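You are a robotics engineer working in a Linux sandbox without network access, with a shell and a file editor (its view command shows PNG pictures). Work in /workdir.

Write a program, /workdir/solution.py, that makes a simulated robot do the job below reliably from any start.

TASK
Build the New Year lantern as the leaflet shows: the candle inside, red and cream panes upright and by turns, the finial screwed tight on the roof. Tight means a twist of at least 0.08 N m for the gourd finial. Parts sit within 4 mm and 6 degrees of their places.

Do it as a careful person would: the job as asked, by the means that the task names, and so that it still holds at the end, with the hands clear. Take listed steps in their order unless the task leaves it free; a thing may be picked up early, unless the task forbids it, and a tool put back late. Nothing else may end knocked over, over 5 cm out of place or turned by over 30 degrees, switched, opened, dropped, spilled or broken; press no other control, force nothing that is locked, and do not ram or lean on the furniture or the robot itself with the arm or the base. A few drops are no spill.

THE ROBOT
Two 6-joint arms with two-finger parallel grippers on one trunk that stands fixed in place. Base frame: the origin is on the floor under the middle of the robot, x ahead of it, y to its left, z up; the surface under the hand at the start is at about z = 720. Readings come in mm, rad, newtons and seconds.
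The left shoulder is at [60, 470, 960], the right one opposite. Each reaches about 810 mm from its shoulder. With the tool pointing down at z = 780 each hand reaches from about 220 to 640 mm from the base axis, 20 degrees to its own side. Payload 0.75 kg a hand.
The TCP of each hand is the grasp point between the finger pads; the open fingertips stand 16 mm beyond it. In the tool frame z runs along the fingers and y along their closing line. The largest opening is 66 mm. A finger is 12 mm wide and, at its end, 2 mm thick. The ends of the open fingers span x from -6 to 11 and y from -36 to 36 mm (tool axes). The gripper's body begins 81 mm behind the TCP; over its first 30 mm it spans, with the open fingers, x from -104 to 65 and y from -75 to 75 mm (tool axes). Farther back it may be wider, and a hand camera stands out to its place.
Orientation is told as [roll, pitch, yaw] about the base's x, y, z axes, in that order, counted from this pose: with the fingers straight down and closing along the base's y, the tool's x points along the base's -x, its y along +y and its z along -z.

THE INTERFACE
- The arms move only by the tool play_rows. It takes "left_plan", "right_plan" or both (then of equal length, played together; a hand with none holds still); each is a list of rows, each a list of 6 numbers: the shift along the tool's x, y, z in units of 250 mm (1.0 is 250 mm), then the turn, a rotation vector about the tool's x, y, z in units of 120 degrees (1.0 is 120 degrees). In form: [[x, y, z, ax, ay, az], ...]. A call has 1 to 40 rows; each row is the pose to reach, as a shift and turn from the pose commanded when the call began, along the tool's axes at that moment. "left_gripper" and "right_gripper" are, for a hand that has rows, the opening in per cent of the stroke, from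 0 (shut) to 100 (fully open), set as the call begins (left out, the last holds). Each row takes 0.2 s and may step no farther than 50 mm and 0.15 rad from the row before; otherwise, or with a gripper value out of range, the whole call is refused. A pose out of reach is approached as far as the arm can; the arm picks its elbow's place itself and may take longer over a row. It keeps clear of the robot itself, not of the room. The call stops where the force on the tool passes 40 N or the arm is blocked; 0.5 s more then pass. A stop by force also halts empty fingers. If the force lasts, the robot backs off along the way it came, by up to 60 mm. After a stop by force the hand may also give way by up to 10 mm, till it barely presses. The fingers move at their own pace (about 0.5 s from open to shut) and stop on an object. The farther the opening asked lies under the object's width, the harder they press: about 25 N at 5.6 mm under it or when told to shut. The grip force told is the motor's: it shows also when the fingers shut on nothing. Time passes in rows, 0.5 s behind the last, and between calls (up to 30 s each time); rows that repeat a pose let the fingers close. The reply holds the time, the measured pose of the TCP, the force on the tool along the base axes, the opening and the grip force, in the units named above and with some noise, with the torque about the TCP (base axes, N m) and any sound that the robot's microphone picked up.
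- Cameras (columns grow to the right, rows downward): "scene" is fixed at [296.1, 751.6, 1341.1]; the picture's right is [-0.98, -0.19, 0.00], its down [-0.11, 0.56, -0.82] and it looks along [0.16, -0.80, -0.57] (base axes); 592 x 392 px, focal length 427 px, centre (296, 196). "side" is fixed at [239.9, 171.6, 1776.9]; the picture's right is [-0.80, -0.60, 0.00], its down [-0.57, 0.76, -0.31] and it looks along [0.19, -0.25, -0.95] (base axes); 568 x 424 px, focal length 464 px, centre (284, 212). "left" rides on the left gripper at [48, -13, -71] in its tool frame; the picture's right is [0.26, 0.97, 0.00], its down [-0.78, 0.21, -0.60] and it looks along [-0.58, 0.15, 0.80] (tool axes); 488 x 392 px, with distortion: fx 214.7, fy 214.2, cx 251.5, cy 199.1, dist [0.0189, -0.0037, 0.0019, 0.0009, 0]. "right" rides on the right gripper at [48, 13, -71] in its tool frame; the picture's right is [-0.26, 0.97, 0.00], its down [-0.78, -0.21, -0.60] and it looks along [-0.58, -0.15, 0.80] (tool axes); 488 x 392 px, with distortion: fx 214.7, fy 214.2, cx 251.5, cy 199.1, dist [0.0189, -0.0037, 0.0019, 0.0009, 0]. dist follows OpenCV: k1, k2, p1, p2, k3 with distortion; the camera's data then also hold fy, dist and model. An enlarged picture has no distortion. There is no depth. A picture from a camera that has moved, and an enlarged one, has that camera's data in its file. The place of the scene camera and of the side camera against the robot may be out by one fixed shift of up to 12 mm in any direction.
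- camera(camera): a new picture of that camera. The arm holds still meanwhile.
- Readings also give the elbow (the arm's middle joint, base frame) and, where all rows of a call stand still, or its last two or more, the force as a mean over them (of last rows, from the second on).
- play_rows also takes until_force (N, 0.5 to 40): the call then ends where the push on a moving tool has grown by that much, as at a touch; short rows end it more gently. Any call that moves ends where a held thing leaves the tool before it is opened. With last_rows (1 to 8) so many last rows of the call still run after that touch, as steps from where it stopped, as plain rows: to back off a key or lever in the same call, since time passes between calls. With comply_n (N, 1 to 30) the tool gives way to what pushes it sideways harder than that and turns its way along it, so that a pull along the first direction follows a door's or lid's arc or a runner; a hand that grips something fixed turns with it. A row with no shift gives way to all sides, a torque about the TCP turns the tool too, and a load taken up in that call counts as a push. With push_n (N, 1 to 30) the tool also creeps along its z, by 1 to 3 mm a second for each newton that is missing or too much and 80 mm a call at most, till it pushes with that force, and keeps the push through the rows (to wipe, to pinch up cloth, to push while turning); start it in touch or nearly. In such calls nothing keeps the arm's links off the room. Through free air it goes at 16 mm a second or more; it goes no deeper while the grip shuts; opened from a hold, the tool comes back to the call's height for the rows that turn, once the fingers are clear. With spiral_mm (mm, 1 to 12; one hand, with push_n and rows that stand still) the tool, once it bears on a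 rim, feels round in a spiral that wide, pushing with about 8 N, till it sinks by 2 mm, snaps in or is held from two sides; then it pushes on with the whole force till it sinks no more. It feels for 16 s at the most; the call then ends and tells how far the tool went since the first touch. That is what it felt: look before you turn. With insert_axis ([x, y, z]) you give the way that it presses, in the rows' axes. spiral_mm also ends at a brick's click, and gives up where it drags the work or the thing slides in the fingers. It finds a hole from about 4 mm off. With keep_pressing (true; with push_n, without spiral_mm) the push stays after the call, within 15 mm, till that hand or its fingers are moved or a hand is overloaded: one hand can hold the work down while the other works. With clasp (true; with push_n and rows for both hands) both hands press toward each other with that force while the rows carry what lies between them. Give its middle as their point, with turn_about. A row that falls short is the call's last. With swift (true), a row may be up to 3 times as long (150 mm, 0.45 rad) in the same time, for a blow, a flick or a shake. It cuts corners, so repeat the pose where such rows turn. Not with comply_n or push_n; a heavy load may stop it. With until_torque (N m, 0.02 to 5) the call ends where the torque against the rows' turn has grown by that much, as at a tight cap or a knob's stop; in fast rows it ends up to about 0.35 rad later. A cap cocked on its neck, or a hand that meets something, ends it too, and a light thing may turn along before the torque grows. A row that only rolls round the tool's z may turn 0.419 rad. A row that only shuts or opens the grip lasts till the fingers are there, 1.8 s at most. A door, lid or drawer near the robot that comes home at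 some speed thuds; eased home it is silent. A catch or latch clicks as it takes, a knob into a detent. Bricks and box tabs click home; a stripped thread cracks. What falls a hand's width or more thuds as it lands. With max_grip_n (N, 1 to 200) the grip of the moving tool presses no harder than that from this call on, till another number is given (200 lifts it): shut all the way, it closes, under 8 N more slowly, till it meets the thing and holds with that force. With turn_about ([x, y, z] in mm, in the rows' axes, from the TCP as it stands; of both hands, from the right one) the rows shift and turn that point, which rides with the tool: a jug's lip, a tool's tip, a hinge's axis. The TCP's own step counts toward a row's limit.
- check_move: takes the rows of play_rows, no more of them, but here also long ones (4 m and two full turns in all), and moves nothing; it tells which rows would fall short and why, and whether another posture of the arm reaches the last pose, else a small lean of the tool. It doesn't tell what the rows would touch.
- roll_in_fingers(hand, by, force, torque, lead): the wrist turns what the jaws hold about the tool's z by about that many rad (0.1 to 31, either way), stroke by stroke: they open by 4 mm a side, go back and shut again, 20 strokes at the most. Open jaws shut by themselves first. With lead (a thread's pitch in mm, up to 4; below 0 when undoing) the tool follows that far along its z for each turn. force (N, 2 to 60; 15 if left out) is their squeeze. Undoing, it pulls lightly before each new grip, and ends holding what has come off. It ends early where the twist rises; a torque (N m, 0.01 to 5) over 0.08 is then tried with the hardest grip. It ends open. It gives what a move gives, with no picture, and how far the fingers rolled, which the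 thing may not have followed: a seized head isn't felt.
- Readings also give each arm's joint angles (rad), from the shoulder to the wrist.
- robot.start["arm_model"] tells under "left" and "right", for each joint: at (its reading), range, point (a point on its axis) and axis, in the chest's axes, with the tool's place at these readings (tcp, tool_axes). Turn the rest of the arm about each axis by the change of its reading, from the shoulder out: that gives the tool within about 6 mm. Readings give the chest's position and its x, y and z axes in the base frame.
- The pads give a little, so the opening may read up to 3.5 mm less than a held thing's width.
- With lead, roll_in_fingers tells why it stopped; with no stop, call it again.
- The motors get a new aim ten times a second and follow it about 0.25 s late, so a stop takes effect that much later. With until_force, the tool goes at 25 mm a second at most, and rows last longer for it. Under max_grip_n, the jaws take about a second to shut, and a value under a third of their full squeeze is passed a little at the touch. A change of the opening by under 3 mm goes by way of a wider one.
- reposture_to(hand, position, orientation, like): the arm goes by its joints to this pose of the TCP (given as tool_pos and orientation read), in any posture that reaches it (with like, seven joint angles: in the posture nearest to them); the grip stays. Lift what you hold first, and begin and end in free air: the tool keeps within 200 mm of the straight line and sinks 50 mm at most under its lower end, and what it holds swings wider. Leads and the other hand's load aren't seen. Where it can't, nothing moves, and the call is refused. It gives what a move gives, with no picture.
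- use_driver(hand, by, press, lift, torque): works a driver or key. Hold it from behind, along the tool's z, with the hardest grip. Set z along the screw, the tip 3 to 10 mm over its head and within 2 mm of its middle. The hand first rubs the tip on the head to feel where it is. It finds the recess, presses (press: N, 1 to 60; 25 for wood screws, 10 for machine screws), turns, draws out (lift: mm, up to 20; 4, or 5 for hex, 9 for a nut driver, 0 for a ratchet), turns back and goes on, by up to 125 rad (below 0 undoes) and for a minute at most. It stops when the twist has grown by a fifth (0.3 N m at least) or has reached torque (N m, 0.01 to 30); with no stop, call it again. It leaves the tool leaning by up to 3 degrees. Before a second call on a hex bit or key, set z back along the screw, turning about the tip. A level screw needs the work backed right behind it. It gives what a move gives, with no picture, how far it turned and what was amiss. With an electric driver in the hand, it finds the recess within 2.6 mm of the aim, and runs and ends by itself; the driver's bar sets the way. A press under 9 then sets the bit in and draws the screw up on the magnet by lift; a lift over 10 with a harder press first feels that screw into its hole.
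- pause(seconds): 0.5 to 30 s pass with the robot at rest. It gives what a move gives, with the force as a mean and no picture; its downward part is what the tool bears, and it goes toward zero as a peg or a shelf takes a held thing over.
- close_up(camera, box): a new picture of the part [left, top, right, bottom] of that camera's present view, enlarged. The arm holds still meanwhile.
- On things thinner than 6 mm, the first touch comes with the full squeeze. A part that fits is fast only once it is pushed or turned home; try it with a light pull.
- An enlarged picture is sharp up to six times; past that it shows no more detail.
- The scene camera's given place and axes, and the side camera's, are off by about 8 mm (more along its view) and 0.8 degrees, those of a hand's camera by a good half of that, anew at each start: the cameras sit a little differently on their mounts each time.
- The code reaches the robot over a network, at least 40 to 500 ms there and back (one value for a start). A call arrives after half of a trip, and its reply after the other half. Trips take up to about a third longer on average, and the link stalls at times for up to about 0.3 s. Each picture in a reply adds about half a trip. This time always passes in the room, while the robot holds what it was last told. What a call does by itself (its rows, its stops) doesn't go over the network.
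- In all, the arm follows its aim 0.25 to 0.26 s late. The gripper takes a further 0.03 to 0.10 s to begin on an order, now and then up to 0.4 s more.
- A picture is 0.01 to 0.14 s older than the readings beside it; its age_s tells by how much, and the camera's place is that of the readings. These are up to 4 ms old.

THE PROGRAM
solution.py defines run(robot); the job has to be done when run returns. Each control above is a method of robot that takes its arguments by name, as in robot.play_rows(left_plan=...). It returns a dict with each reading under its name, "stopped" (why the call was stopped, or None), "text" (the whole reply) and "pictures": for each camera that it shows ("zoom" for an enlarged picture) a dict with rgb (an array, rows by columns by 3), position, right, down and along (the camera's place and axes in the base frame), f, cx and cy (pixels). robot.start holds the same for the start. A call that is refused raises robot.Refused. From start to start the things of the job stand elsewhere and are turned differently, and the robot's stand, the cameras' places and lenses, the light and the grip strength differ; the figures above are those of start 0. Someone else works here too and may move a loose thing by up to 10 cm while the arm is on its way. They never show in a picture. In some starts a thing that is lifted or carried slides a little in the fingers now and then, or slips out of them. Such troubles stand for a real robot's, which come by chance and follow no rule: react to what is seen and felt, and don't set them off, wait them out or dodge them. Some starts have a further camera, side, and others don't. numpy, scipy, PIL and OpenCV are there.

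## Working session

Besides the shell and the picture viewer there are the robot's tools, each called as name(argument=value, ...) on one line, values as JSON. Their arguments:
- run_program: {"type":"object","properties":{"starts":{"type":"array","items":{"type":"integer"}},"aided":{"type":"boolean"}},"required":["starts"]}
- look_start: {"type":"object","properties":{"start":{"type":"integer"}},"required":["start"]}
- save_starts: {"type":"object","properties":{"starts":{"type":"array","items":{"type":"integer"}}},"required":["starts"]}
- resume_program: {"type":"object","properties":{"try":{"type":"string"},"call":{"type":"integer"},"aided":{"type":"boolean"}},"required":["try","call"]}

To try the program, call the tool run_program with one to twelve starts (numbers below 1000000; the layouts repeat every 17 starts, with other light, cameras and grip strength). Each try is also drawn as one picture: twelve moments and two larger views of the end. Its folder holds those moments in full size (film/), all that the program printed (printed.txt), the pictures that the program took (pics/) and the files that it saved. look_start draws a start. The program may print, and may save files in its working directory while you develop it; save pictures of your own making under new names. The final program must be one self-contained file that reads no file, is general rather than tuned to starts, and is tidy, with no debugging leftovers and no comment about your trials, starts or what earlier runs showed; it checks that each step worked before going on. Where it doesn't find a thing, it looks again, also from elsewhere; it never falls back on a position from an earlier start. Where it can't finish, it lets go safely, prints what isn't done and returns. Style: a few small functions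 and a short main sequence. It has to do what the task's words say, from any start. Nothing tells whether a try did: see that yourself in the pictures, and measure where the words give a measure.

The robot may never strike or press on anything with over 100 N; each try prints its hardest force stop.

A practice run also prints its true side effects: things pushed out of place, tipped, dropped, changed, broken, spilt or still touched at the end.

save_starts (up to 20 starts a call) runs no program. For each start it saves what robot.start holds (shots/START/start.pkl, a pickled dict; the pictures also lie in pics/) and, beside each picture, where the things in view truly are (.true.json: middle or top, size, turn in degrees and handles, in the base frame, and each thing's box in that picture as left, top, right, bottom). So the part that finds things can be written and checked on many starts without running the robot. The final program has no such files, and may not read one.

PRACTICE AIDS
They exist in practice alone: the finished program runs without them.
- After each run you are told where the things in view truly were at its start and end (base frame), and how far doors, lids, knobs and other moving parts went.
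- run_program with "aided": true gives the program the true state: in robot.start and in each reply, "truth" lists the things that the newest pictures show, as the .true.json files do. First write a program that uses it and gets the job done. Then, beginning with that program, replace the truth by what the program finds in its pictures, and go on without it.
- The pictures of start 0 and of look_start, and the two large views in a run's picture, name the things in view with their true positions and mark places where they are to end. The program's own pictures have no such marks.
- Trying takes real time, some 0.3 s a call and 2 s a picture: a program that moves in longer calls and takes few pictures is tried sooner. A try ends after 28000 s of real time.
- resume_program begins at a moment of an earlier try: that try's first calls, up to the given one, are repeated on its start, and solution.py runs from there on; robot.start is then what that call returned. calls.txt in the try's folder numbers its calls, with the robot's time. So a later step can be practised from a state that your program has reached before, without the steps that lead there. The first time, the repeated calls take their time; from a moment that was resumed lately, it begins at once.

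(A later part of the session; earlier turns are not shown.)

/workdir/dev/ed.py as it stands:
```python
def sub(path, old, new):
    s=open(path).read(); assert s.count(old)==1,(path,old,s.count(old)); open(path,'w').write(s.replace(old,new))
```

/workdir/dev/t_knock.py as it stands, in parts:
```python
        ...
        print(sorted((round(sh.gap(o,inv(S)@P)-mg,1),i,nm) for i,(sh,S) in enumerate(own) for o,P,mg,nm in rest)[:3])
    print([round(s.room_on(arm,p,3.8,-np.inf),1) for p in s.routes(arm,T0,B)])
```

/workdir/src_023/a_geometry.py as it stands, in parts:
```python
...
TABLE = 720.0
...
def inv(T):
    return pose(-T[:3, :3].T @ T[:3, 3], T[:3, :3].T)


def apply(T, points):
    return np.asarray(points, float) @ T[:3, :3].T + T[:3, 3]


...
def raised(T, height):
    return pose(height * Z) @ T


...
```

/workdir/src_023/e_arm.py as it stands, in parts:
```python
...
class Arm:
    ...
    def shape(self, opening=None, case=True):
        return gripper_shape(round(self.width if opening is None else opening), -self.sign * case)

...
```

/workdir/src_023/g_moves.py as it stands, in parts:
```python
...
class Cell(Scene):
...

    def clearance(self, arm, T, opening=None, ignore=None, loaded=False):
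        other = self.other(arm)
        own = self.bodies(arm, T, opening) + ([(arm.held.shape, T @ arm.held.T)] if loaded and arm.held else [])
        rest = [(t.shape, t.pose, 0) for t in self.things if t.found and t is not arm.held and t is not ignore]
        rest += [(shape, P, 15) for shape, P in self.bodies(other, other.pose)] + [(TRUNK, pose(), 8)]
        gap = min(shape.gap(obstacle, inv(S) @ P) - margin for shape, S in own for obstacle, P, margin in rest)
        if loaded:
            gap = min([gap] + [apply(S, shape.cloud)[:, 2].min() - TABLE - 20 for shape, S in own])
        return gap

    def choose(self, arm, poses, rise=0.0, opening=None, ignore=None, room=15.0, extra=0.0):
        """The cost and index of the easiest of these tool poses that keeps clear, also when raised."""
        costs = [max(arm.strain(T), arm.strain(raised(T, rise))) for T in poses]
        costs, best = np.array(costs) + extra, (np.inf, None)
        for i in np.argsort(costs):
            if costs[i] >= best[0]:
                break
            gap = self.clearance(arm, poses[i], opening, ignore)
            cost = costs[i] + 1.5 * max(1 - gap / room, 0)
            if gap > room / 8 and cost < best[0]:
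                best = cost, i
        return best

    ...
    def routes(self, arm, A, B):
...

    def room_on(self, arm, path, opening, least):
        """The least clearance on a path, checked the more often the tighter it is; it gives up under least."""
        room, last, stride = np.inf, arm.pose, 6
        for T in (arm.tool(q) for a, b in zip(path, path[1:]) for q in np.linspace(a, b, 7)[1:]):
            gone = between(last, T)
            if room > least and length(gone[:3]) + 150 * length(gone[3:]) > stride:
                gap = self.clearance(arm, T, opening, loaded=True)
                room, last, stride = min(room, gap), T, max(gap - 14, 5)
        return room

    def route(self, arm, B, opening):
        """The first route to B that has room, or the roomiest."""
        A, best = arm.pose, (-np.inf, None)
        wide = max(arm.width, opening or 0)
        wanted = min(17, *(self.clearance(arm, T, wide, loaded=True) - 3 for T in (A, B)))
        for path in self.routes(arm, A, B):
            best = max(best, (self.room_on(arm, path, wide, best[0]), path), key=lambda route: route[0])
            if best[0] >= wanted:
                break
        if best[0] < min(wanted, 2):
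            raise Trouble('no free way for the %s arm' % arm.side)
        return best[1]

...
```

```bash
cd /workdir; cat dev/hooks.py; cat dev/x_main.py; cat dev/smoke.py; cat dev/fintrack.py; cat dev/panetrack.py
```

```text
# ================================================================ DEV HOOKS
import pickle, time, os, sys
np.set_printoptions(precision=2, suppress=True, linewidth=200)
_LOG = open('log.txt', 'w'); _N = [0, 0]; _TRUTH = {}; _CLOCK = [0]
def _real():
    os.utime('log.txt'); return os.path.getmtime('log.txt') - _T0
_T0 = os.path.getmtime('log.txt')
def log(*a):
    print('[%d %.0f %.0f]' % (_N[0], _CLOCK[0], _real()), *a, file=_LOG, flush=True)
def wrap(a, period=2 * np.pi): return (a + period / 2) % period - period / 2
def six(e): return '%s %s' % (e[:3].round(1), (e[3:] / DEG).round(1))
class Spy:
    def __init__(s, r): s.r = r; s.start = r.start; s.Refused = r.Refused
    def __getattr__(s, k):
        if k in ('r',) or k.startswith('__'): raise AttributeError(k)
        f = getattr(s.r, k)
        def g(**kw):
            out = f(**kw); _N[0] += 1; _CLOCK[0] = out.get('clock', _CLOCK[0])
            if out.get('truth'):
                _TRUTH['last'] = out['truth']
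                with open('truth.pkl', 'ab') as fh: pickle.dump((_N[0], _CLOCK[0], out['truth']), fh)
            if out.get('stopped'): log('STOPPED', k, out['stopped'])
            if k not in ('close_up', 'camera'):
                t = out['text']
                for line in t.split('\n'):
                    if line and 'joints allow' not in line and not line.startswith(('clock', 'left_', 'right_', 'chest', 'truth')): log('   text:', line[:300])
            return out
        return g
def bgr(v): return (255 * (np.clip(v.image[:, :, ::-1], 0, 255) / 255.) ** 0.7).astype(np.uint8)
os.makedirs('ov', exist_ok=True)
_track, _last = track, {}
def track(view, shape, T, spread, blockers):
    out = _track(view, shape, T, spread, blockers)
    _last.update(view=view, shape=shape, T=T, spread=spread, blockers=blockers, out=out)
    return out
def overlay(tag):
    v, out = _last['view'], _last['out']; im = bgr(v)
    line = Outline(v, _last['shape'], out[0], _last['blockers'])
    for q in line.uv: cv2.circle(im, (int(q[0] * 16), int(q[1] * 16)), 10, (0, 255, 0), -1, cv2.LINE_AA, 4)
    cv2.putText(im, '%d %s %.2f' % (_N[0], tag, out[1]), (4, 385), 0, .55, (0, 0, 0), 3); cv2.putText(im, '%d %s %.2f' % (_N[0], tag, out[1]), (4, 385), 0, .55, (0, 255, 255), 1)
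    _N[1] += 1; cv2.imwrite('ov/%04d_%d.jpg' % (_N[0], _N[1]), im, [1, 88])
    with open('fits.pkl', 'ab') as f:
        pickle.dump(dict(n=_N[0], tag=tag, T=_last['T'], spread=_last['spread'], out=out, bl=[(getattr(b[0], 'tag', None), b[1], b[2]) for b in _last['blockers']]), f)
    return line.amount
_gs = gripper_shape
def gripper_shape(o, c=0):
    s = _gs(o, c); s.tag = ('grip', o, c); return s
for _k in BASE, CANDLE, POST, RED, CREAM, CROWN, ROOF, FINIAL: _k.shape.tag = _k.name
RACK.tag = 'rack'
def wrapm(cls, name):
    def deco(f):
        old = getattr(cls, name)
        setattr(cls, name, lambda *a, **k: f(old, *a, **k))
    return deco
def nm(s, t): return '%s%d' % (t.kind.name, s.things.index(t))
@wrapm(Scene, 'measure')
def _(old, s, arm, view, thing, *a, **k):
    sc = old(s, arm, view, thing, *a, **k); am = overlay(arm.side[0] + ' ' + nm(s, thing))
    log('    measure', arm.side[0], nm(s, thing), 'score %.2f amount %d f %d' % (sc, am, view.f), 'moved', six(between(_last['T'], _last['out'][0])), 'sd', six(np.sqrt(np.diag(_last['spread']))))
    return sc
@wrapm(Scene, 'look_at_fingers')
def _(old, s, arm):
    ok = old(s, arm); overlay('fingers'); log('fingers', arm.side, '%.2f' % _last['out'][1], arm.camera.T[:3, 3]); return ok
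@wrapm(Scene, 'confirm')
def _(old, s, arm, thing, T):
    n = _N[0]; ok = old(s, arm, thing, T)
    if _N[0] > n: overlay('confirm %s %s' % (thing.kind.name, ok)); log('  confirm', thing.kind.name, T[:3, 3], ok, '%.2f' % _last['out'][1], thing.pose[:3, 3] if ok else '')
    return ok
@wrapm(Scene, 'guesses')
def _(old, s, arm, view, kind):
    g = old(s, arm, view, kind); log(' guesses', arm.side, kind.name, len(g), np.array([x[0] for x in g[:8]])); return g
@wrapm(Cell, 'travel')
def _(old, s, arm, B, *a, **k):
    t = time.process_time(); old(s, arm, B, *a, **k); log('  travel', arm.side[0], B[:3, 3].round(), 'err', six(between(B, arm.pose)), 'q', arm.links.read, 'cpu %.1f' % (time.process_time() - t))
def truth(*names):
    for t in _TRUTH.get('last', []):
        if not names or any(n in t['name'] for n in names): log('      TRUE', t['name'], t['centre'], 'yaw', t['yaw'], 'tilt', t['tilt'], t['foot_top_z'])
def report(s):
    for t in s.things:
        if t.found: log('   thing', nm(s, t), apply(t.pose, [0, 0, t.shape.ball[0][2]]).round(1), 'foot %.1f yaw %.1f lean %.1f' % (t.pose[2, 3], heading(t.pose[:, 0]) / DEG, lean(t.pose) / DEG))
        else: log('   MISSING', nm(s, t))
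def dump(s):
    F = s.known.frames; ix = lambda f: None if f is None else F.index(f)
    st = dict(P=s.known.P, start=_START[0], n=_N[0], extra={k: v for k, v in s.__dict__.items() if isinstance(v, (int, float, str, np.ndarray))},
              frames=[dict(errors=f.errors, read=f.read) if isinstance(f, Links) else dict(T=f.T, parent=ix(f.parent)) for f in F],
              things=[(t.found, t.rack is not None) for t in s.things], more=[dict(origin=t.origin, seat=t.seat, tries=t.tries, done=t.done) for t in s.things],
              arms=[dict(sag=a.sag, play=a.play, command=a.command, told=a.told, width=a.width, held=ix(a.held), reply={k: v for k, v in a.reply.items() if k != 'pictures'}) for a in s.arms])
    pickle.dump(st, open('state_%d.pkl' % _N[0], 'wb')); log('STATE saved', _N[0])
_START = [None]
def restore(robot, path):
    st = pickle.load(open(path, 'rb')); robot.start = _START[0] = st['start']; s = Job(robot); F = s.known.frames; _N[0] = st['n']
    s.known.P = st['P']; s.__dict__.update(st['extra'])
    for f, d in zip(F, st['frames']):
        f.__dict__.update(d)
        if 'parent' in d: f.parent = None if d['parent'] is None else F[d['parent']]
    for t, (found, rack) in zip(s.things, st['things']): t.found, t.rack = found, t.kind.rack if rack else None
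    for t, d in zip(s.things, st.get('more', ())): t.__dict__.update(d)
    for a, d in zip(s.arms, st['arms']):
        a.__dict__.update(d); a.held = None if d['held'] is None else F[d['held']]
    return s
def fresh(robot):
    st = dict(robot.start); st['pictures'] = {k: dict(v, rgb=v['rgb'][:8, :8]) for k, v in st['pictures'].items()}; _START[0] = st
    return Job(robot)
@wrapm(Hands, 'steer')
def _(old, s, arm, host, target, watch, *a, **k):
    moving = arm.held or arm.hand
    def w():
        m0 = between(host.pose @ target, moving.pose); ok = bool(watch()); log('   steer', arm.side[0], nm(s, host), ok, 'before', six(m0), 'after', six(between(host.pose @ target, moving.pose))); return ok
    r = old(s, arm, host, target, w, *a, **k); log('  steered', r); return r
@wrapm(Arm, 'grip')
def _(old, a, o, **k):
    T = a.pose; r = old(a, o, **k); log('  grip', a.side[0], o, 'width', a.width, 'force', a.reply[a.side + '_finger_force'], 'moved', six(between(T, a.pose))); return r
@wrapm(Hands, 'lift')
def _(old, s, arm, thing, G, h):
    r = old(s, arm, thing, G, h); log('  lifted', nm(s, thing), r, 'pad in thing', apply(inv(thing.T), PAD), 'lean %.1f' % (lean(thing.pose) / DEG)); return r
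@wrapm(Hands, 'lower')
def _(old, s, arm, host, seat, depth):
    r = old(s, arm, host, seat, depth); log('  pressed', r, six(between(host.pose @ seat, arm.held.pose)), 'force', arm.reply[arm.side + '_ft_force']); return r
@wrapm(Hands, 'take')
def _(old, s, arm, t, plan, *a):
    log('TAKE', nm(s, t), 'at', t.pose[:3, 3], 'cost %.2f' % plan.cost)
    if plan.cost < np.inf: log('  plan', arm.side[0], 'tilt %.0f z %.0f' % (180 - lean(plan.grasp) / DEG, apply(plan.grasp, PAD)[2]), 'q', arm.joints(t.pose @ plan.grasp), 'goal', plan.goal[:3, 3], arm.joints(plan.goal @ plan.grasp))
    return old(s, arm, t, plan, *a)
@wrapm(Job, 'fit_in')
def _(old, s, arm, thing, host, seat, *a, **k):
    if thing.done: return True
    log('FIT', nm(s, thing)); r = old(s, arm, thing, host, seat, *a, **k)
    log('FITTED', r, nm(s, thing), 'at', apply(thing.pose, [0, 0, thing.shape.ball[0][2]]), 'in host', thing.T[:3, 3], 'off %.1f' % length((thing.T - seat)[:2, 3]), 'lean %.1f' % (lean(thing.T) / DEG))
    near(apply(thing.pose, thing.shape.ball[0])); truth('base'); dump(s); return r
def near(p):
    t = min(_TRUTH.get('last', []), key=lambda t: length(p - t['centre']), default=None)
    if t: log('      TRUE', t['name'], t['centre'], 'yaw', t['yaw'], 'tilt', t['tilt'], t['foot_top_z'])
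@wrapm(Job, 'carry_out')
def _(old, s, step):
    import traceback
    def logged():
        try: step()
        except Exception: log('FAILED', traceback.format_exc()); dump(s); raise
    logged.__name__ = step.__name__
    log('STEP', step.__name__); r = old(s, logged); dump(s); audit(s, step.__name__)
    if not r or step.__name__ in ('get_ready', 'withdraw'): report(s)
    return r
def audit(s, tag):
    if not _TRUTH: return
    s.robot.camera(camera='scene'); tt = _TRUTH['last']; b = [t for t in tt if 'base' in t['name']]
    if b and tag not in ('get_ready', 'draw_base_near'):
        c = np.array(b[0]['centre'][:2]); log('AUDIT', tag, 'base', b[0]['centre'], b[0]['yaw'], [(t['name'].replace('lantern ', ''), round(length(t['centre'][:2] - c), 1), t['centre'][2], t['tilt']) for t in tt if length(t['centre'][:2] - c) < 80 and t is not b[0]])
def steps(job, names):
    for name in names:
        if not job.carry_out(getattr(job, name)): break
@wrapm(Arm, 'follow')
def _(old, a, path, *ar, **k):
    d = dict(side=a.side, n=_N[0], q0=a.links.read.copy(), path=np.array([a.links.reading(q) for q in path]), sag=a.sag.copy(), play=a.play.copy(), free=k.get('free', True), held=a.held and a.held.kind.name, c0=inverse(inv(a.shoulder) @ a.command))
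    r = old(a, path, *ar, **k); d.update(q1=a.links.read.copy(), stopped=r)
    with open('moves.pkl', 'ab') as f: pickle.dump(d, f)
    if len(path) < 12: log('     move', a.side[0], len(path), 'by', ((d['path'][-1] - d['q0']) * 1e3).round(), 'miss', ((d['q1'] - d['path'][-1]) * 1e3).round(1))
    return r
@wrapm(Hands, 'attempt')
def _(old, s, action, arm, thing, *a):
    def act(*a):
        try: return action(*a)
        except Slipped as e:
            log('SLIPPED', e, nm(s, thing), 'believed', thing.pose[:3, 3], 'width', arm.width); print('SLIPPED', nm(s, thing), _N[0]); dump(s); raise
    return old(s, act, arm, thing, *a)
@wrapm(Hands, 'find_again')
def _(old, s, arm, thing):
    log('FIND AGAIN', nm(s, thing), thing.pose[:3, 3]); print('FIND AGAIN', nm(s, thing), _N[0]); old(s, arm, thing); log('FOUND AGAIN', thing.pose[:3, 3])
@wrapm(Scene, 'search')
def _(old, s, arm, kinds):
    dump(s); return old(s, arm, kinds)
@wrapm(Hands, 'leave')
def _(old, s, arm, thing, host, seat):
    log('  release at', six(between(host.pose @ seat, thing.pose))); r = old(s, arm, thing, host, seat)
    log('  left', r, six(between(seat, thing.T)), 'middle', apply(inv(seat) @ thing.T, thing.shape.ball[0][2] * Z) - thing.shape.ball[0][2] * Z); return r
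@wrapm(Hands, 'inspect')
def _(old, s, arm, thing, host):
    r = old(s, arm, thing, host); log('  inspect', nm(s, thing), r, six(between(thing.seat, thing.T)), 'hand', apply(inv(host.pose @ thing.seat) @ arm.pose, PAD)); return r
@wrapm(Arm, 'roll')
def _(old, a, angle, *ar, **k):
    q = a.links.read[5]; old(a, angle, *ar, **k); r = a.reply
    log('    roll %.2f q6 %.3f -> %.3f lag %.1f' % (angle, q, a.links.read[5], 1e3 * wrap(inverse(inv(a.shoulder) @ a.command)[5] - a.links.read[5])), 'torque', r['right_wrist_torque'], 'force', r['right_ft_force'], 'w', a.width, 'grip', r['right_finger_force'])
@wrapm(Job, 'finial_height')
def _(old, s, arm):
    z = old(s, arm); log('FINIAL on roof', s.finial.T[:3, 3], 'lean %.1f' % (lean(s.finial.T) / DEG), 'hand', apply(inv(s.roof.pose), arm.pose[:3, 3]), 'roof', six(between(pose(9 * Z), s.roof.T)), 'base yaw %.1f' % (heading(s.base.pose[:, 0]) / DEG)); truth('base', 'roof'); return z
ALL = ['get_ready', 'draw_base_near', 'put_candle', 'put_posts', 'put_panes', 'put_crown', 'put_roof', 'fetch_finial', 'put_finial', 'withdraw']

_run, _Job = run, Job
def run(robot):
    spy = Spy(robot); st = dict(robot.start); st['pictures'] = {k: dict(v, rgb=v['rgb'][:8, :8]) for k, v in st['pictures'].items()}; _START[0] = st
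    _run(spy)
"""smoke.py N: runs /workdir/solution.py against a kinematic fake robot with perfect vision"""
import os,sys,glob,json,pickle
os.makedirs('/workdir/tmp/t',exist_ok=True); os.chdir('/workdir/tmp/t')
exec(compile(open('/workdir/solution.py').read(),'solution.py','exec'))
n=int(sys.argv[1]); TT={}
for f in glob.glob(f'/workdir/shots/{n}/pics/*.true.json'):
    for t in json.load(open(f))['things']: TT[tuple(t['centre'])]=t
TT=list(TT.values()); JOB=[None]; CALLS={}
class Robot:
    Refused=KeyError
    start=pickle.load(open(f'/workdir/shots/{n}/start.pkl','rb'))
    def __init__(s):
        s.r={k:v for k,v in s.start.items() if k!='pictures'}; s.r.update(text='',stopped=None,truth=TT); s.cmd={}
    def out(s,name): CALLS[name]=CALLS.get(name,0)+1; return dict(s.r)
    def put(s,side):
        arm=getattr(JOB[0],side); q=inverse(inv(arm.shoulder)@s.cmd[side]); q=q+Arm.SAG*Links.load(q); T=arm.shoulder@forward(q)[0]
        s.r[side+'_tool_pos']=T[:3,3].tolist(); s.r[side+'_orientation']=Rotation.from_matrix((T@inv(DOWN))[:3,:3]).as_euler('xyz').tolist()
    def reposture_to(s,hand,position,orientation,like):
        s.cmd[hand]=pose(position,Rotation.from_euler('xyz',orientation).as_matrix())@DOWN; s.put(hand); return s.out('repo')
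    def play_rows(s,**k):
        side='left' if 'left_plan' in k else 'right'; json.dumps(k); rows=np.array(k[side+'_plan'])*np.repeat([250,120*DEG],3); assert 0<len(rows)<=40
        s.cmd[side]=s.cmd[side]@nudge(rows[-1]); s.put(side); g=k.get(side+'_gripper'); J=JOB[0]; arm=getattr(J,side)
        if g is not None: s.r[side+'_grip_width']=g*.66 if g else min(J.things,key=lambda t:length(apply(t.pose,t.shape.ball[0])-arm.pose[:3,3])-t.shape.ball[1]*(t is J.base and not J.candle.done)*.5 if not hasattr(arm,'want') else t is not arm.want).kind.widths[0]-1
        if len(rows)==1 and abs(rows[0][5]-0.04)<1e-6 and s.r[side+'_grip_width']<30 and J.finial.T[2,3]<70.2: s.r['right_wrist_torque']=[0,0,.3]
        else: s.r['right_wrist_torque']=[0,0,0.]
        if J.finial.parent is J.roof and rows[-1][5]>2 and s.r[side+'_grip_width']<30:
            J.finial.T[2,3]=max(J.finial.T[2,3]-.85,69.8)
            if J.finial.T[2,3]<69.9: s.cmd[side]=s.cmd[side]@turned(-2); s.put(side); return dict(s.out('rows'),stopped='torque')
        return s.out('rows')
    def pause(s,seconds): return s.out('pause')
    def camera(s,camera): return s.out('cam')
_init=Job.__init__
def init(s,robot):
    _init(s,robot); JOB[0]=s; tt=list(TT); y0=np.mean([x['centre'][1] for x in TT if 'post' in x['name']])-315
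    for t in s.things:
        if t.kind is FINIAL: t.expect(pose((680,y0+220,722)),1,1); continue
        m=next(x for x in tt if all(w in x['name'] for w in t.kind.name.split())); tt.remove(m)
        t.expect(pose((*m['centre'][:2],m['centre'][2]-m['size'][2]/2))@turned((m['yaw']+90*('pane' in m['name']))*DEG),1,1)
Job.__init__=init
_take=Hands.take
def take(s,arm,t,*a): arm.want=t; return _take(s,arm,t,*a)
Hands.take=take
Arm.PLAY=Arm.PLAY*0.01
FAIL=[int(a) for a in sys.argv[2:]]; LOOKS=[0]
def look(s,arm,t,*a,**k):
    LOOKS[0]+=1; return [] if FAIL and FAIL[0]<=LOOKS[0]<FAIL[1] else [t,*a]
Scene.look=look; Scene.look_at_fingers=lambda s,a:True
def search(s,arm,kinds):
    for t in s.all(*kinds): t.found=True
Scene.search=search
run(Robot()); print(CALLS,LOOKS)
"""roof, crown, posts and panes call by call in put_finial"""
import pickle,sys,numpy as np,re
run=sys.argv[1]
L=open(f'runs/{run}/log.txt').read().split('\n')
n0=[int(l[1:].split()[0]) for l in L if 'STEP put_finial' in l][0]
lo,hi=(int(sys.argv[2]),int(sys.argv[3])) if len(sys.argv)>2 else (n0,9999)
marks={}
for l in L:
    if l.startswith('[') and re.match(r'\s*(grip|roll|FINIAL|lifted|steer )',l.split('] ',1)[1]): marks[int(l[1:].split()[0])]=re.sub(r'torque.*w ','w ',re.sub(r'\s+',' ',l.split('] ',1)[1]))[:75]
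f=open(f'runs/{run}/truth.pkl','rb'); prev=None
while True:
    try: n,c,t=pickle.load(f)
    except EOFError: break
    b=[x for x in t if 'base' in x['name']]
    if not(lo<=n<=hi) or not b or n not in marks: continue
    b=b[0]; c0=np.array(b['centre']); g=lambda k:[x for x in t if k in x['name']]
    ang=lambda p:(np.degrees(np.arctan2(*(np.array(p['centre'])-c0)[1::-1]))-b['yaw']+15)%360
    top=' '.join('%s %s y%d t%d'%(k[0],(np.array(x['centre'])-c0)[:2].astype(int).tolist(),(x['yaw']-b['yaw']+30)%60-30,x['tilt']) for k in('crown','roof') for x in g(k))
    line='b %s t%d | %s | posts %s panes %s'%(c0.astype(int).tolist()+[int(b['yaw'])],b['tilt'],top,''.join(str(int(p['tilt'])) for p in sorted(g('post'),key=ang)),[int(p['tilt']*np.sign(np.hypot(*(np.array(p['centre'])-c0)[:2])-60.6)) for p in sorted(g('pane'),key=ang)])
    if line!=prev or 'FINIAL' in marks[n]: print(n,line if line!=prev else '','::',marks[n])
    prev=line
"""when did fitted panes change their lean?"""
import pickle,sys,numpy as np,re,collections
H=collections.Counter()
for run in sys.argv[1:]:
    f=open(f'runs/{run}/truth.pkl','rb'); last={}; yaw0=None
    L=open(f'runs/{run}/log.txt').read().split('\n')
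    marks=[(int(l[1:].split()[0]),l.split('] ',1)[1].strip()[:10]) for l in L if l.startswith('[') and re.match(r'\s*(STEP|FIT |pressed|travel|grip|move|inspect|left|steered|lifted|roll|release)',l.split('] ',1)[1])]
    fits=[(int(l[1:].split()[0]),l.split('] ',1)[1][:16].replace('STEP ','').replace('FIT ','')) for l in L if l.startswith('[') and re.match(r'(STEP|FIT )',l.split('] ',1)[1])]
    out=[]; first={}; now={}
    while True:
        try: n,c,t=pickle.load(f)
        except EOFError: break
        b=[x for x in t if 'base' in x['name']]
        if not b: continue
        step=([m for q,m in fits if q<n] or [''])[-1]
        for p in t:
            d=np.array(p['centre'])-b[0]['centre']
            if 'pane' in p['name'] and abs(d[2]-63)<1.5 and np.hypot(*d[:2])<70:
                a=np.degrees(np.arctan2(d[1],d[0]))-b[0]['yaw']
                if yaw0 is None: yaw0=a
                k=int(round((a-yaw0)/60))%6; v=int(p['tilt']*np.sign(np.hypot(*d[:2])-60.6)); first.setdefault(k,step); now[k]=v
                H[v,round(np.hypot(*d[:2])-60.6)]+=1
                if k in last and abs(v-last[k])>=2 and step!=first[k]: out.append('%d:%d %d>%d %s/%s'%(n,k,last[k],v,step[:10],([m for q,m in marks if q>=n] or [''])[0]))
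                if k not in last or abs(v-last[k])>=2 or step==first[k]: last[k]=v
    print(run,'end',[now.get(k) for k in range(6)],' | '.join(out[:16]))
for v in sorted({k[0] for k in H}): print(v,{r:c for (w,r),c in sorted(H.items()) if w==v})
```

```bash
cd /workdir; cat dev/t_plan.py; cat dev/build.py dev/bundle.py dev/ed.py
```

```text
"""offline planning on all layouts with a perfect robot: t_plan.py [-v] [site=x,y] [base=x,y] [fin=x,y] N..."""
import sys,glob,pickle,time,json
for p in sorted(glob.glob('/workdir/src/*.py')): exec(open(p).read())
np.set_printoptions(precision=2,suppress=True,linewidth=200)
V='-v' in sys.argv
OPT={a.split('=')[0]:eval(a.split('=')[1]) for a in sys.argv[1:] if '=' in a}
if 'site' in OPT: SITE[:2,3]=OPT['site']
def truth(n):
    out={}
    for f in glob.glob(f'/workdir/shots/{n}/pics/*.true.json'):
        for t in json.load(open(f))['things']: out[tuple(t['centre'])]=t
    return list(out.values())
ROWS=[0]; WORST={}
def follow(s,path,opening=None,free=True,**k):
    bad=[q for q in path if not(q[1]<1.41 and 0.25<q[2]<2.65 and abs(q[3])<3 and 0.1<q[4]<2.15 and abs(q[5])<2.95)]
    if bad: print('   LIMIT',s.side,s.held and s.held.kind.name,len(bad),bad[len(bad)//2])
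    ROWS[0]+=len(path)+5
    s.links.read=path[-1].copy()
    if opening is not None: s.width=opening
Arm.follow=follow; Arm.anchor=lambda s:None
Arm.roll=lambda *a,**k:None; Job.screw_down=lambda *a:True
def grip(s,o,**k): s.width=o if o else s.want
Arm.grip=grip
Scene.look=lambda s,arm,t,*a,**k:[t,*a]; Scene.look_at_fingers=lambda s,a:True
def search(s,arm,kinds):
    for t in s.all(*kinds): t.found=True
Scene.search=search
ot=Hands.take
def take(s,arm,t,plan,*a,**k):
    arm.want=t.kind.widths[0]-1
    if plan.cost<np.inf:
        WORST[t.kind.name]=max(WORST.get(t.kind.name,0),plan.cost); G=plan.grasp
        if V or plan.cost>3 or t.kind in (BASE,FINIAL): print('   grasp',arm.side,t.kind.name,t.pose[:2,3].round(),'->',plan.goal[:2,3].round(),'cost %.2f'%plan.cost,'tilt %.0f z %.0f'%(180-lean(G)/DEG,apply(G,PAD)[2]),'q',arm.joints(t.pose@G),arm.joints(plan.goal@G),'gap %.0f %.0f'%(s.clearance(arm,t.pose@G,t.kind.opening,t),s.clearance(arm,plan.goal@G,t.kind.opening,t)))
    return ot(s,arm,t,plan,*a,**k)
Hands.take=take
otr=Cell.travel
def tr(s,arm,B,*a,**k):
    t=time.time(); r=ROWS[0]; otr(s,arm,B,*a,**k)
    if V or time.time()-t>6: print('      travel',arm.side,B[:3,3].round(),'rows',ROWS[0]-r,'q',arm.links.read,'cpu %.1f'%(time.time()-t))
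Cell.travel=tr
FIN={0:(666,113),6:(670,63),13:(675,80),5:(758,292)}
STEPS=OPT.get('steps') or ['get_ready','draw_base_near','put_candle','put_posts','put_panes','put_crown','put_roof','fetch_finial','put_finial','withdraw']
for n in [int(a) for a in sys.argv[1:] if a.isdigit()]:
    class R: start=pickle.load(open(f'/workdir/shots/{n}/start.pkl','rb')); Refused=KeyError
    J=Job(R); tt=truth(n); ROWS[0]=0; t0=time.time(); WORST.clear()
    for t in J.things:
        if t.kind is FINIAL:
            y0=np.mean([x['centre'][1] for x in truth(n) if 'post' in x['name']])-315; t.expect(pose((*OPT.get('fin',FIN.get(n,(680,y0+220))),722)),1,1); continue
        m=next(x for x in tt if all(w in x['name'] for w in t.kind.name.split())); tt.remove(m)
        if t.kind is BASE and 'base' in OPT: m['centre'][:2]=OPT['base']
        t.expect(pose((*m['centre'][:2],m['centre'][2]-m['size'][2]/2))@turned((m['yaw']+90*('pane' in m['name']))*DEG),1,1)
    try:
        for step in STEPS:
            if V: print(step)
            getattr(J,step)()
        print(n,'ok rows',ROWS[0],'cpu %.0f'%(time.time()-t0),{k:round(float(v),1) for k,v in WORST.items()})
    except Trouble as e: print(n,'TROUBLE',step,e)
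"""build.py [extra dev files...] -> solution.py (src/*.py in order, then extras)"""
import sys,glob
parts=sorted(glob.glob('/workdir/src/*.py'))+sys.argv[1:]
open('/workdir/solution.py','w').write(''.join(open(p).read() for p in parts))
from vis import *
from scipy.spatial import cKDTree
def bundle(make,g,free,obs,sigma,sched=((6,4),(5,4),(4,3),(3,3),(3,2),(2,2),(2,2),(2,2)),verbose=False):
    """obs: list of [view,T,blockers]"""
    g=dict(g)
    for reaches in sched:
        S=make(**g); key=lambda r:np.c_[r[:,:3],np.abs(r[:,3:6])*5,(r[:,6:9]+r[:,9:12])*3,r[:,15]*10]
        D=[]
        for k in free:
            S2=make(**dict(g,**{k:g[k]+0.01})); D.append((S2.rows,cKDTree(key(S2.rows))))
        A=np.eye(len(free))*0.3; b=np.zeros(len(free)); sc=[]
        for o in obs:
            v,T,bl=o[:3]; sg=o[3] if len(o)>3 else sigma
            T,s,H,inf=fit(v,S,T,sg,bl,reaches); o[1]=T; sc.append(s)
            if inf is None: continue
            r,J,q=inf['r'],inf['J'],inf['q']
            K=[]
            for rows,tree in D:
                d=(rows[tree.query(key(r))[1],:3]-r[:,:3])/0.01
                d-=r[:,3:6]*(d*r[:,3:6]).sum(1,keepdims=True); d[np.abs(d).max(1)>3]=0
                K.append((J[:,:3]*d).sum(1))
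            K=np.array(K).T
            Hi=np.linalg.inv((J.T*q)@J+np.diag(1/np.asarray(sg,float)**2)); JK=(J.T*q)@K
            A+=(K.T*q)@K-JK.T@Hi@JK; b+=(K.T*q)@inf['res']-JK.T@Hi@((J.T*q)@inf['res'])
        x=np.linalg.solve(A,b)
        for k,d in zip(free,x): g[k]+=d*1.3
        if verbose: print(round(np.mean(sc),3),{k:round(float(g[k]),2) for k in free})
    print(round(np.mean(sc),3),{k:round(float(g[k]),2) for k in g})
    return g
def sub(path, old, new):
    s=open(path).read(); assert s.count(old)==1,(path,old,s.count(old)); open(path,'w').write(s.replace(old,new))
```

```bash
cd /workdir; cat src/a_geometry.py src/d_world.py
```

```text
"""Builds the New Year lantern: candle, posts, red panes, cream panes, crown, roof, finial.

Every part has a wire model that is fitted to enlarged pictures. One Kalman filter holds the
places of the parts together with the errors of the arms and cameras, so each picture both
finds a part and calibrates the hand that looks at it. Lengths are in mm, angles in rad.
"""
from collections import namedtuple
from functools import cached_property, lru_cache

import cv2
import numpy as np
from scipy.spatial import ConvexHull
from scipy.spatial.transform import Rotation

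TABLE = 720.0
DEG = np.pi / 180
SIXTH = np.pi / 3
X, Y, Z = np.eye(3)


class Trouble(Exception):
    """A step did not work."""


class Slipped(Trouble):
    """The held thing has left the fingers."""


# ---------------------------------------------------------------- poses

def spin(vector):
    return cv2.Rodrigues(np.asarray(vector, float))[0]


def rotvec(R):
    return Rotation.from_matrix(R).as_rotvec()


def pose(place=(0, 0, 0), R=np.eye(3)):
    T = np.eye(4)
    T[:3, :3], T[:3, 3] = R, place
    return T


def turned(angle, axis=Z):
    return pose(R=spin(angle * axis))


def inv(T):
    return pose(-T[:3, :3].T @ T[:3, 3], T[:3, :3].T)


def apply(T, points):
    return np.asarray(points, float) @ T[:3, :3].T + T[:3, 3]


def nudge(step):
    return pose(step[:3], spin(step[3:]))


def between(A, B):
    """The shift and turn that lead from pose A to pose B, in A's axes."""
    D = inv(A) @ B
    return np.r_[D[:3, 3], rotvec(D[:3, :3])]


def adjoint(T):
    R = T[:3, :3]
    return np.block([[R, np.cross(T[:3, 3], R.T).T], [np.zeros((3, 3)), R]])


def raised(T, height):
    return pose(height * Z) @ T


def unit(v):
    return v / (np.linalg.norm(v, axis=-1, keepdims=True) + 1e-12)


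def length(v):
    return float(np.linalg.norm(v))


def heading(v):
    return float(np.arctan2(v[1], v[0]))


def within(A, B, near):
    return (np.abs(between(A, B)) < near).all()


def apart(A, B):
    """The level distance between two poses."""
    return length((A - B)[:2, 3])


def lean(T):
    return float(np.arccos(np.clip(T[2, 2], -1, 1)))


# ---------------------------------------------------------------- wire models

def circle(radius, z, n=32, at=(0, 0)):
    a = np.arange(n) * 2 * np.pi / n
    radius *= 1 + 0.65 * (1 - np.cos(np.pi / n)) * (n > 6)
    return np.c_[at[0] + radius * np.cos(a), at[1] + radius * np.sin(a), np.full(n, float(z))]


def lathe(profile, n=32, at=(0, 0)):
    return np.vstack([circle(r, z, n, at) for r, z in profile])


def block(xs, ys, zs):
    return np.array([[x, y, z] for x in xs for y in ys for z in zs], float)


class Shape:
    """Convex solids, which hide what lies behind them, and sample points on their edges.

    A row holds a point, its edge's direction, the normals of the two faces that meet there,
    whether it shows as a crease, the sign of the step in brightness across it, and a weight.
    """

    def __init__(self, step=2.5):
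        self.step, self.solids, self.wires, self.rows = step, [], [], np.zeros((0, 15))

    def line(self, a, b, n1, n2, crease=True, sign=0, weight=1.0):
        a, b = np.asarray(a, float), np.asarray(b, float)
        n = max(1, round(length(b - a) / self.step))
        rest = np.r_[unit(b - a), n1, n2, crease, sign, weight * length(b - a) / n / self.step]
        points = a + (np.arange(n)[:, None] + 0.5) / n * (b - a)
        self.rows = np.vstack([self.rows, np.c_[points, np.tile(rest, (n, 1))]])

    def solid(self, points, keep=lambda a, b: True, **style):
        hull = ConvexHull(points)
        middle = points.mean(0)
        radius = np.linalg.norm(points - middle, axis=1).max()
        self.solids.append((np.unique(hull.equations.round(5), axis=0), middle, radius))
        for i, (corners, neighbours) in enumerate(zip(hull.simplices, hull.neighbors)):
            for k, j in enumerate(neighbours):
                n1, n2 = hull.equations[i, :3], hull.equations[j, :3]
                a, b = points[np.delete(corners, k)]
                if j > i and n1 @ n2 < 0.9999:
                    self.wires.append(np.linspace(a, b, 2 + int(length(b - a) / 6)))
                    if keep and keep(a, b):
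                        self.line(a, b, n1, n2, n1 @ n2 < 0.8, **style)

    def mark(self, points, normal=Z, **style):
        """A closed line drawn on a face, anticlockwise; sign 1 is brighter within."""
        for a, b in zip(points, np.roll(points, -1, 0)):
            self.line(a, b, normal, normal, **style)

    @cached_property
    def cloud(self):
        """Points some 6 mm apart on all edges."""
        points = np.vstack(self.wires)
        return points[np.unique(np.round(points / 6), axis=0, return_index=True)[1]]

    @cached_property
    def ball(self):
        middle = (self.cloud.min(0) + self.cloud.max(0)) / 2
        return middle, np.linalg.norm(self.cloud - middle, axis=1).max() + 4

    def hides(self, points, eye, grow=0.0):
        hidden, rays = np.zeros(len(points), bool), eye - points
        ways = unit(rays)

        def passing(middle, radius):
            arm = middle - points
            return (arm * arm).sum(1) - (arm * ways).sum(1) ** 2 < (radius + 2 * grow + 1) ** 2

        for planes, middle, radius in self.solids if passing(*self.ball).any() else ():
            near = np.flatnonzero(passing(middle, radius) & ~hidden)
            rate = rays[near] @ planes[:, :3].T + 1e-12
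            t = -(points[near] @ planes[:, :3].T + planes[:, 3] - grow) / rate
            enter, leave = np.where(rate < 0, t, 0).max(1), np.where(rate >= 0, t, 1).min(1)
            hidden[near] = np.maximum(enter, 0) < np.minimum(leave, 1)
        return hidden

    def gap(self, other, T, far=40.0):
        """About how far the other shape, at pose T in this one's axes, keeps from it; far at most."""
        gap = far
        if length(apply(T, other.ball[0]) - self.ball[0]) < self.ball[1] + other.ball[1] + far:
            for shape, points in (self, apply(T, other.cloud)), (other, apply(inv(T), self.cloud)):
                for planes, middle, radius in shape.solids:
                    near = points[((points - middle) ** 2).sum(1) < (radius + far) ** 2]
                    gap = (near @ planes[:, :3].T + planes[:, 3]).max(1).min(initial=gap)
        return gap


def above(z):
    return lambda a, b: max(a[2], b[2]) > z


def upright(a, b):
    return abs(a[2] - b[2]) > 0.01


# ---------------------------------------------------------------- what is known, and how well

def doubt(shift, turn):
    """Standard deviations of a pose, from mm and degrees (one number or three of each)."""
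    return np.r_[np.ones(3) * shift, np.ones(3) * turn * DEG]


class Filter:
    """A Kalman filter over the small errors of all frames."""
    SIZE = 162

    def __init__(self):
        self.P, self.frames, self.used = np.zeros((self.SIZE, self.SIZE)), [], 0

    def enrol(self, frame, size):
        self.frames.append(frame)
        self.used += size
        return slice(self.used - size, self.used)

    def relate(self, a, b):
        """Frame b's pose in a's axes, how it depends on the errors, and its covariance."""
        (Ta, Ja), (Tb, Jb) = locate(a), locate(b)
        T = inv(Ta) @ Tb
        J = Jb - adjoint(inv(T)) @ Ja
        return T, J, J @ self.P @ J.T

    def correct(self, a, b, found, info, noise):
        """Takes in that b was fitted at this pose in a's axes."""
        T, J, spread = self.relate(a, b)
        spread, gain = spread + noise, self.P @ J.T
        miss = between(T, found)
        self.absorb(gain @ np.linalg.solve(spread, miss))
        rest = between(self.relate(a, b)[0], found) - noise @ np.linalg.solve(spread, miss)
        self.absorb(gain @ np.linalg.solve(spread, rest))
        self.P -= gain @ np.linalg.solve(np.eye(6) + info @ spread, info) @ gain.T
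        self.P = (self.P + self.P.T) / 2

    def absorb(self, step):
        for frame in self.frames:
            frame.absorb(step[frame.slot])


def locate(frame):
    """A frame's pose in the base frame (None is that frame itself), and how it depends on the errors."""
    return frame.locate() if frame else (pose(), np.zeros((6, Filter.SIZE)))


class Frame:
    """A pose T in the axes of a parent frame (of the robot's base, if it has none)."""

    def __init__(self, known, parent, T, sigmas):
        self.known, self.slot = known, known.enrol(self, 6)
        self.put(parent, T, sigmas)

    def put(self, parent, T, sigmas, pivot=None):
        """Forgets all about the frame and sets it anew."""
        self.parent, self.T = parent, T
        self.known.P[self.slot] = self.known.P[:, self.slot] = 0
        self.blur(sigmas, pivot)

    def blur(self, sigmas, pivot=None):
        """Adds doubt, about the frame itself or a pivot given in the parent's axes."""
        A = adjoint(inv(self.T) @ (self.T if pivot is None else pivot)) * sigmas
        self.known.P[self.slot, self.slot] += A @ A.T

    def hang(self, parent):
        """Changes the parent and keeps what is known."""
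        self.T, J, _ = self.known.relate(parent, self)
        self.parent, P = parent, self.known.P
        P[self.slot] = J @ P
        P[:, self.slot] = P @ J.T

    def absorb(self, step):
        self.T = self.T @ nudge(step)

    def locate(self):
        T, J = locate(self.parent)
        J = adjoint(inv(self.T)) @ J
        J[:, self.slot] += np.eye(6)
        return T @ self.T, J

    @property
    def pose(self):
        return self.parent.pose @ self.T if self.parent else self.T
```

```bash
cd /workdir; ls runs | tr '\n' ' '; echo; for r in runs/*/; do l=$(grep -m1 -h "TAKE finial" $r/log.txt 2>/dev/null); [ -n "$l" ] && echo "$r $l"; done | head -50
```

```text
002_start0 003_start14 003_start2 004_start2 005_start5 006_start5 007_start0 008_start13 008_start4 008_start7 009_start7 010_start0 010_start13 010_start5 011_start0 011_start5 012_start0 013_start0 014_start0 015_start0 016_start0 017_start0 018_start0 019_start1 019_start11 019_start13 019_start14 019_start2 019_start3 019_start4 019_start5 019_start6 019_start7 019_start8 019_start9 020_start0 020_start10 020_start13 020_start16 020_start4 020_start5 020_start6 020_start7 021_start0 021_start10 021_start13 021_start16 021_start4 021_start5 021_start6 021_start7 022_start16 022_start4 022_start5 022_start7 023_start0 023_start1 023_start10 023_start11 023_start12 023_start13 023_start15 023_start16 023_start2 023_start4 023_start6 023_start9 024_start4 025_start4 
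runs/021_start0/ [241 716 893] TAKE finial16 at [666.37 114.3  721.5 ] cost 4.53
runs/021_start10/ [249 737 907] TAKE finial16 at [680.57 192.43 722.48] cost 1.97
runs/021_start13/ [253 769 1003] TAKE finial16 at [673.05  74.7  721.47] cost 6.72
runs/021_start5/ [250 783 953] TAKE finial16 at [758.3  294.39 720.95] cost 6.43
runs/021_start6/ [244 745 908] TAKE finial16 at [668.85  62.76 722.47] cost 6.62
runs/021_start7/ [242 740 941] TAKE finial16 at [676.62 219.92 723.31] cost 2.71
runs/023_start0/ [522 887 1525] TAKE finial16 at [666.09 114.63 722.3 ] cost 4.66
runs/023_start1/ [476 745 1292] TAKE finial16 at [662.13 192.1  722.63] cost 3.93
runs/023_start10/ [489 851 1513] TAKE finial16 at [681.45 193.36 722.73] cost 4.29
runs/023_start12/ [454 765 1342] TAKE finial16 at [674.03 160.58 725.16] cost 3.05
runs/023_start13/ [439 852 1411] TAKE finial16 at [671.36  74.7  721.59] cost 6.33
runs/023_start15/ [472 802 1405] TAKE finial16 at [674.79 169.6  725.33] cost 3.62
runs/023_start16/ [481 842 1430] TAKE finial16 at [675.5  256.99 724.78] cost 2.53
runs/023_start2/ [506 1044 1738] TAKE finial16 at [742.92 245.35 721.91] cost 6.37
runs/023_start4/ [452 792 1390] TAKE finial16 at [669.78 263.32 724.61] cost 2.80
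runs/023_start6/ [468 878 1428] TAKE finial16 at [669.18  60.36 722.88] cost 7.73
runs/023_start9/ [476 807 1438] TAKE finial16 at [744.71 267.19 722.56] cost 5.71
runs/024_start4/ [468 840 1268] TAKE finial16 at [461.87 -48.76 721.91] cost 2.02
runs/025_start4/ [468 840 10] TAKE finial16 at [461.87 -48.76 721.91] cost 2.02
```

```bash
cd /workdir; cat > tmp/e1.py <<'EOF'
exec(open('dev/ed.py').read())
p='src/g_moves.py'
sub(p,'''    def clearance(self, arm, T, opening=None, ignore=None, loaded=False):
        other = self.other(arm)
''','''    def gaps(self, arm, T, opening=None, ignore=None, loaded=False):
        """How far the arm at T keeps from each obstacle; loaded counts in what it holds, and the table."""
        other = self.other(arm)
''')
sub(p,'''        gap = min(shape.gap(obstacle, inv(S) @ P) - margin for shape, S in own for obstacle, P, margin in rest)
        if loaded:
            gap = min([gap] + [apply(S, shape.cloud)[:, 2].min() - TABLE - 20 for shape, S in own])
        return gap
''','''        gaps = [min(shape.gap(obstacle, inv(S) @ P) for shape, S in own) - margin for obstacle, P, margin in rest]
        return np.array(gaps + [apply(S, shape.cloud)[:, 2].min() - TABLE - 20 for shape, S in own if loaded])
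''')
sub(p,'''            gap = self.clearance(arm, poses[i], opening, ignore)
''','''            gap = min(self.gaps(arm, raised(poses[i], height), opening, ignore).min() for height in {0, rise / 2, rise})
''')
sub(p,'''    def room_on(self, arm, path, opening, least):
        """The least clearance on a path, checked the more often the tighter it is; it gives up under least."""
''','''    def room_on(self, arm, path, opening, wanted, least):
        """The least room on a path: 1 if the gaps are as wanted, 0 if they only just do. It gives up under least."""
        needed = np.minimum(wanted - 3, 2)
''')
sub(p,'''                gap = self.clearance(arm, T, opening, loaded=True)
                room, last, stride = min(room, gap), T, max(gap - 14, 5)
''','''                gaps = self.gaps(arm, T, opening, loaded=True)
                room, last, stride = min(room, *(gaps - needed) / (wanted - needed)), T, max(gaps.min() - 14, 5)
''')
sub(p,'''        wanted = min(17, *(self.clearance(arm, T, wide, loaded=True) - 3 for T in (A, B)))
        for path in self.routes(arm, A, B):
            best = max(best, (self.room_on(arm, path, wide, best[0]), path), key=lambda route: route[0])
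            if best[0] >= wanted:
                break
        if best[0] < min(wanted, 2):
''','''        wanted = np.min([self.gaps(arm, T, wide, loaded=True) for T in (A, B)], 0).clip(max=20) - 3
        for path in self.routes(arm, A, B):
            best = max(best, (self.room_on(arm, path, wide, wanted, best[0]), path), key=lambda route: route[0])
            if best[0] >= 1:
                break
        if best[0] < 0:
''')
EOF
python3 tmp/e1.py; grep -n "clearance" src/*.py dev/*.py | grep -v "^dev/t_" ; sed -i 's/s.clearance(\([^)]*\))/s.gaps(\1).min()/g' dev/t_knock.py; sed -i 's/s.clearance(arm,t.pose@G,t.kind.opening,t)/s.gaps(arm,t.pose@G,t.kind.opening,t).min()/; s/s.clearance(arm,plan.goal@G,t.kind.opening,t)/s.gaps(arm,plan.goal@G,t.kind.opening,t).min()/' dev/t_plan.py
python3 - <<'EOF'
p='/workdir/dev/t_knock.py'; s=open(p).read()
s=s.replace("    print([round(s.room_on(arm,p,3.8,-np.inf),1) for p in s.routes(arm,T0,B)])","    w=np.min([s.gaps(arm,T,3.8,loaded=True) for T in (T0,B)],0).clip(max=20)-3\n    print([round(s.room_on(arm,p,3.8,w,-np.inf),1) for p in s.routes(arm,T0,B)])")
open(p,'w').write(s)
EOF
python3 dev/t_knock.py
```

```text
023_start12 240 20 red pane
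ends 25.0 0.10718237100024908 left at [ 215.28   95.6  1001.59]
[(25.0, 0, 'other0'), (25.0, 0, 'other1'), (25.0, 1, 'other0')]
[(np.float64(0.1), 0, 'other0'), (np.float64(11.2), 2, 'post'), (np.float64(12.3), 2, 'post')]
[np.float64(-0.3), np.float64(0.8), np.float64(0.2), np.float64(0.2), np.float64(0.3), np.float64(0.3), np.float64(1.4), np.float64(0.4), np.float64(0.2), np.float64(0.3), np.float64(0.3)]
023_start13 244 17 red pane
ends 25.0 -2.340672102380424 left at [ 214.38   94.29 1001.04]
[(25.0, 0, 'other0'), (25.0, 0, 'other1'), (25.0, 1, 'other0')]
[(np.float64(-2.3), 0, 'other0'), (np.float64(10.6), 2, 'post'), (np.float64(12.3), 2, 'post')]
[np.float64(-0.3), np.float64(0.6), np.float64(1.4), np.float64(1.4), np.float64(1.5), np.float64(1.4), np.float64(1.2), np.float64(1.4), np.float64(1.4), np.float64(1.5), np.float64(1.4)]
023_start11 248 23 red pane
ends 25.0 -7.580031598346494 left at [ 214.16   86.06 1000.69]
[(25.0, 0, 'other0'), (25.0, 0, 'other1'), (25.0, 1, 'other0')]
[(np.float64(-7.6), 0, 'other0'), (np.float64(11.0), 2, 'post'), (np.float64(11.7), 2, 'post')]
[np.float64(-0.3), np.float64(0.8), np.float64(0.4), np.float64(0.6), np.float64(0.6), np.float64(0.5), np.float64(1.5), np.float64(0.5), np.float64(0.6), np.float64(0.6), np.float64(0.6)]
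023_start1 329 27 cream pane
ends 25.0 -1.8040476303407758 left at [ 211.76  100.41 1002.19]
[(25.0, 0, 'other0'), (25.0, 0, 'other1'), (25.0, 1, 'other0')]
[(np.float64(-1.8), 0, 'other0'), (np.float64(10.5), 2, 'post'), (np.float64(11.2), 2, 'post')]
[np.float64(-0.3), np.float64(0.4), np.float64(0.1), np.float64(0.2), np.float64(0.2), np.float64(0.2), np.float64(1.5), np.float64(0.1), np.float64(0.2), np.float64(0.2), np.float64(0.2)]
023_start10 339 27 cream pane
ends 25.0 -0.8467204063568943 left at [ 211.34   96.11 1002.34]
[(25.0, 0, 'other0'), (25.0, 0, 'other1'), (25.0, 1, 'other0')]
[(np.float64(-0.8), 0, 'other0'), (np.float64(11.1), 2, 'post'), (np.float64(12.1), 2, 'post')]
[np.float64(-0.4), np.float64(0.5), np.float64(-0.2), np.float64(-0.1), np.float64(-0.1), np.float64(-0.1), np.float64(1.5), np.float64(0.0), np.float64(-0.1), np.float64(-0.1), np.float64(-0.1)]
```

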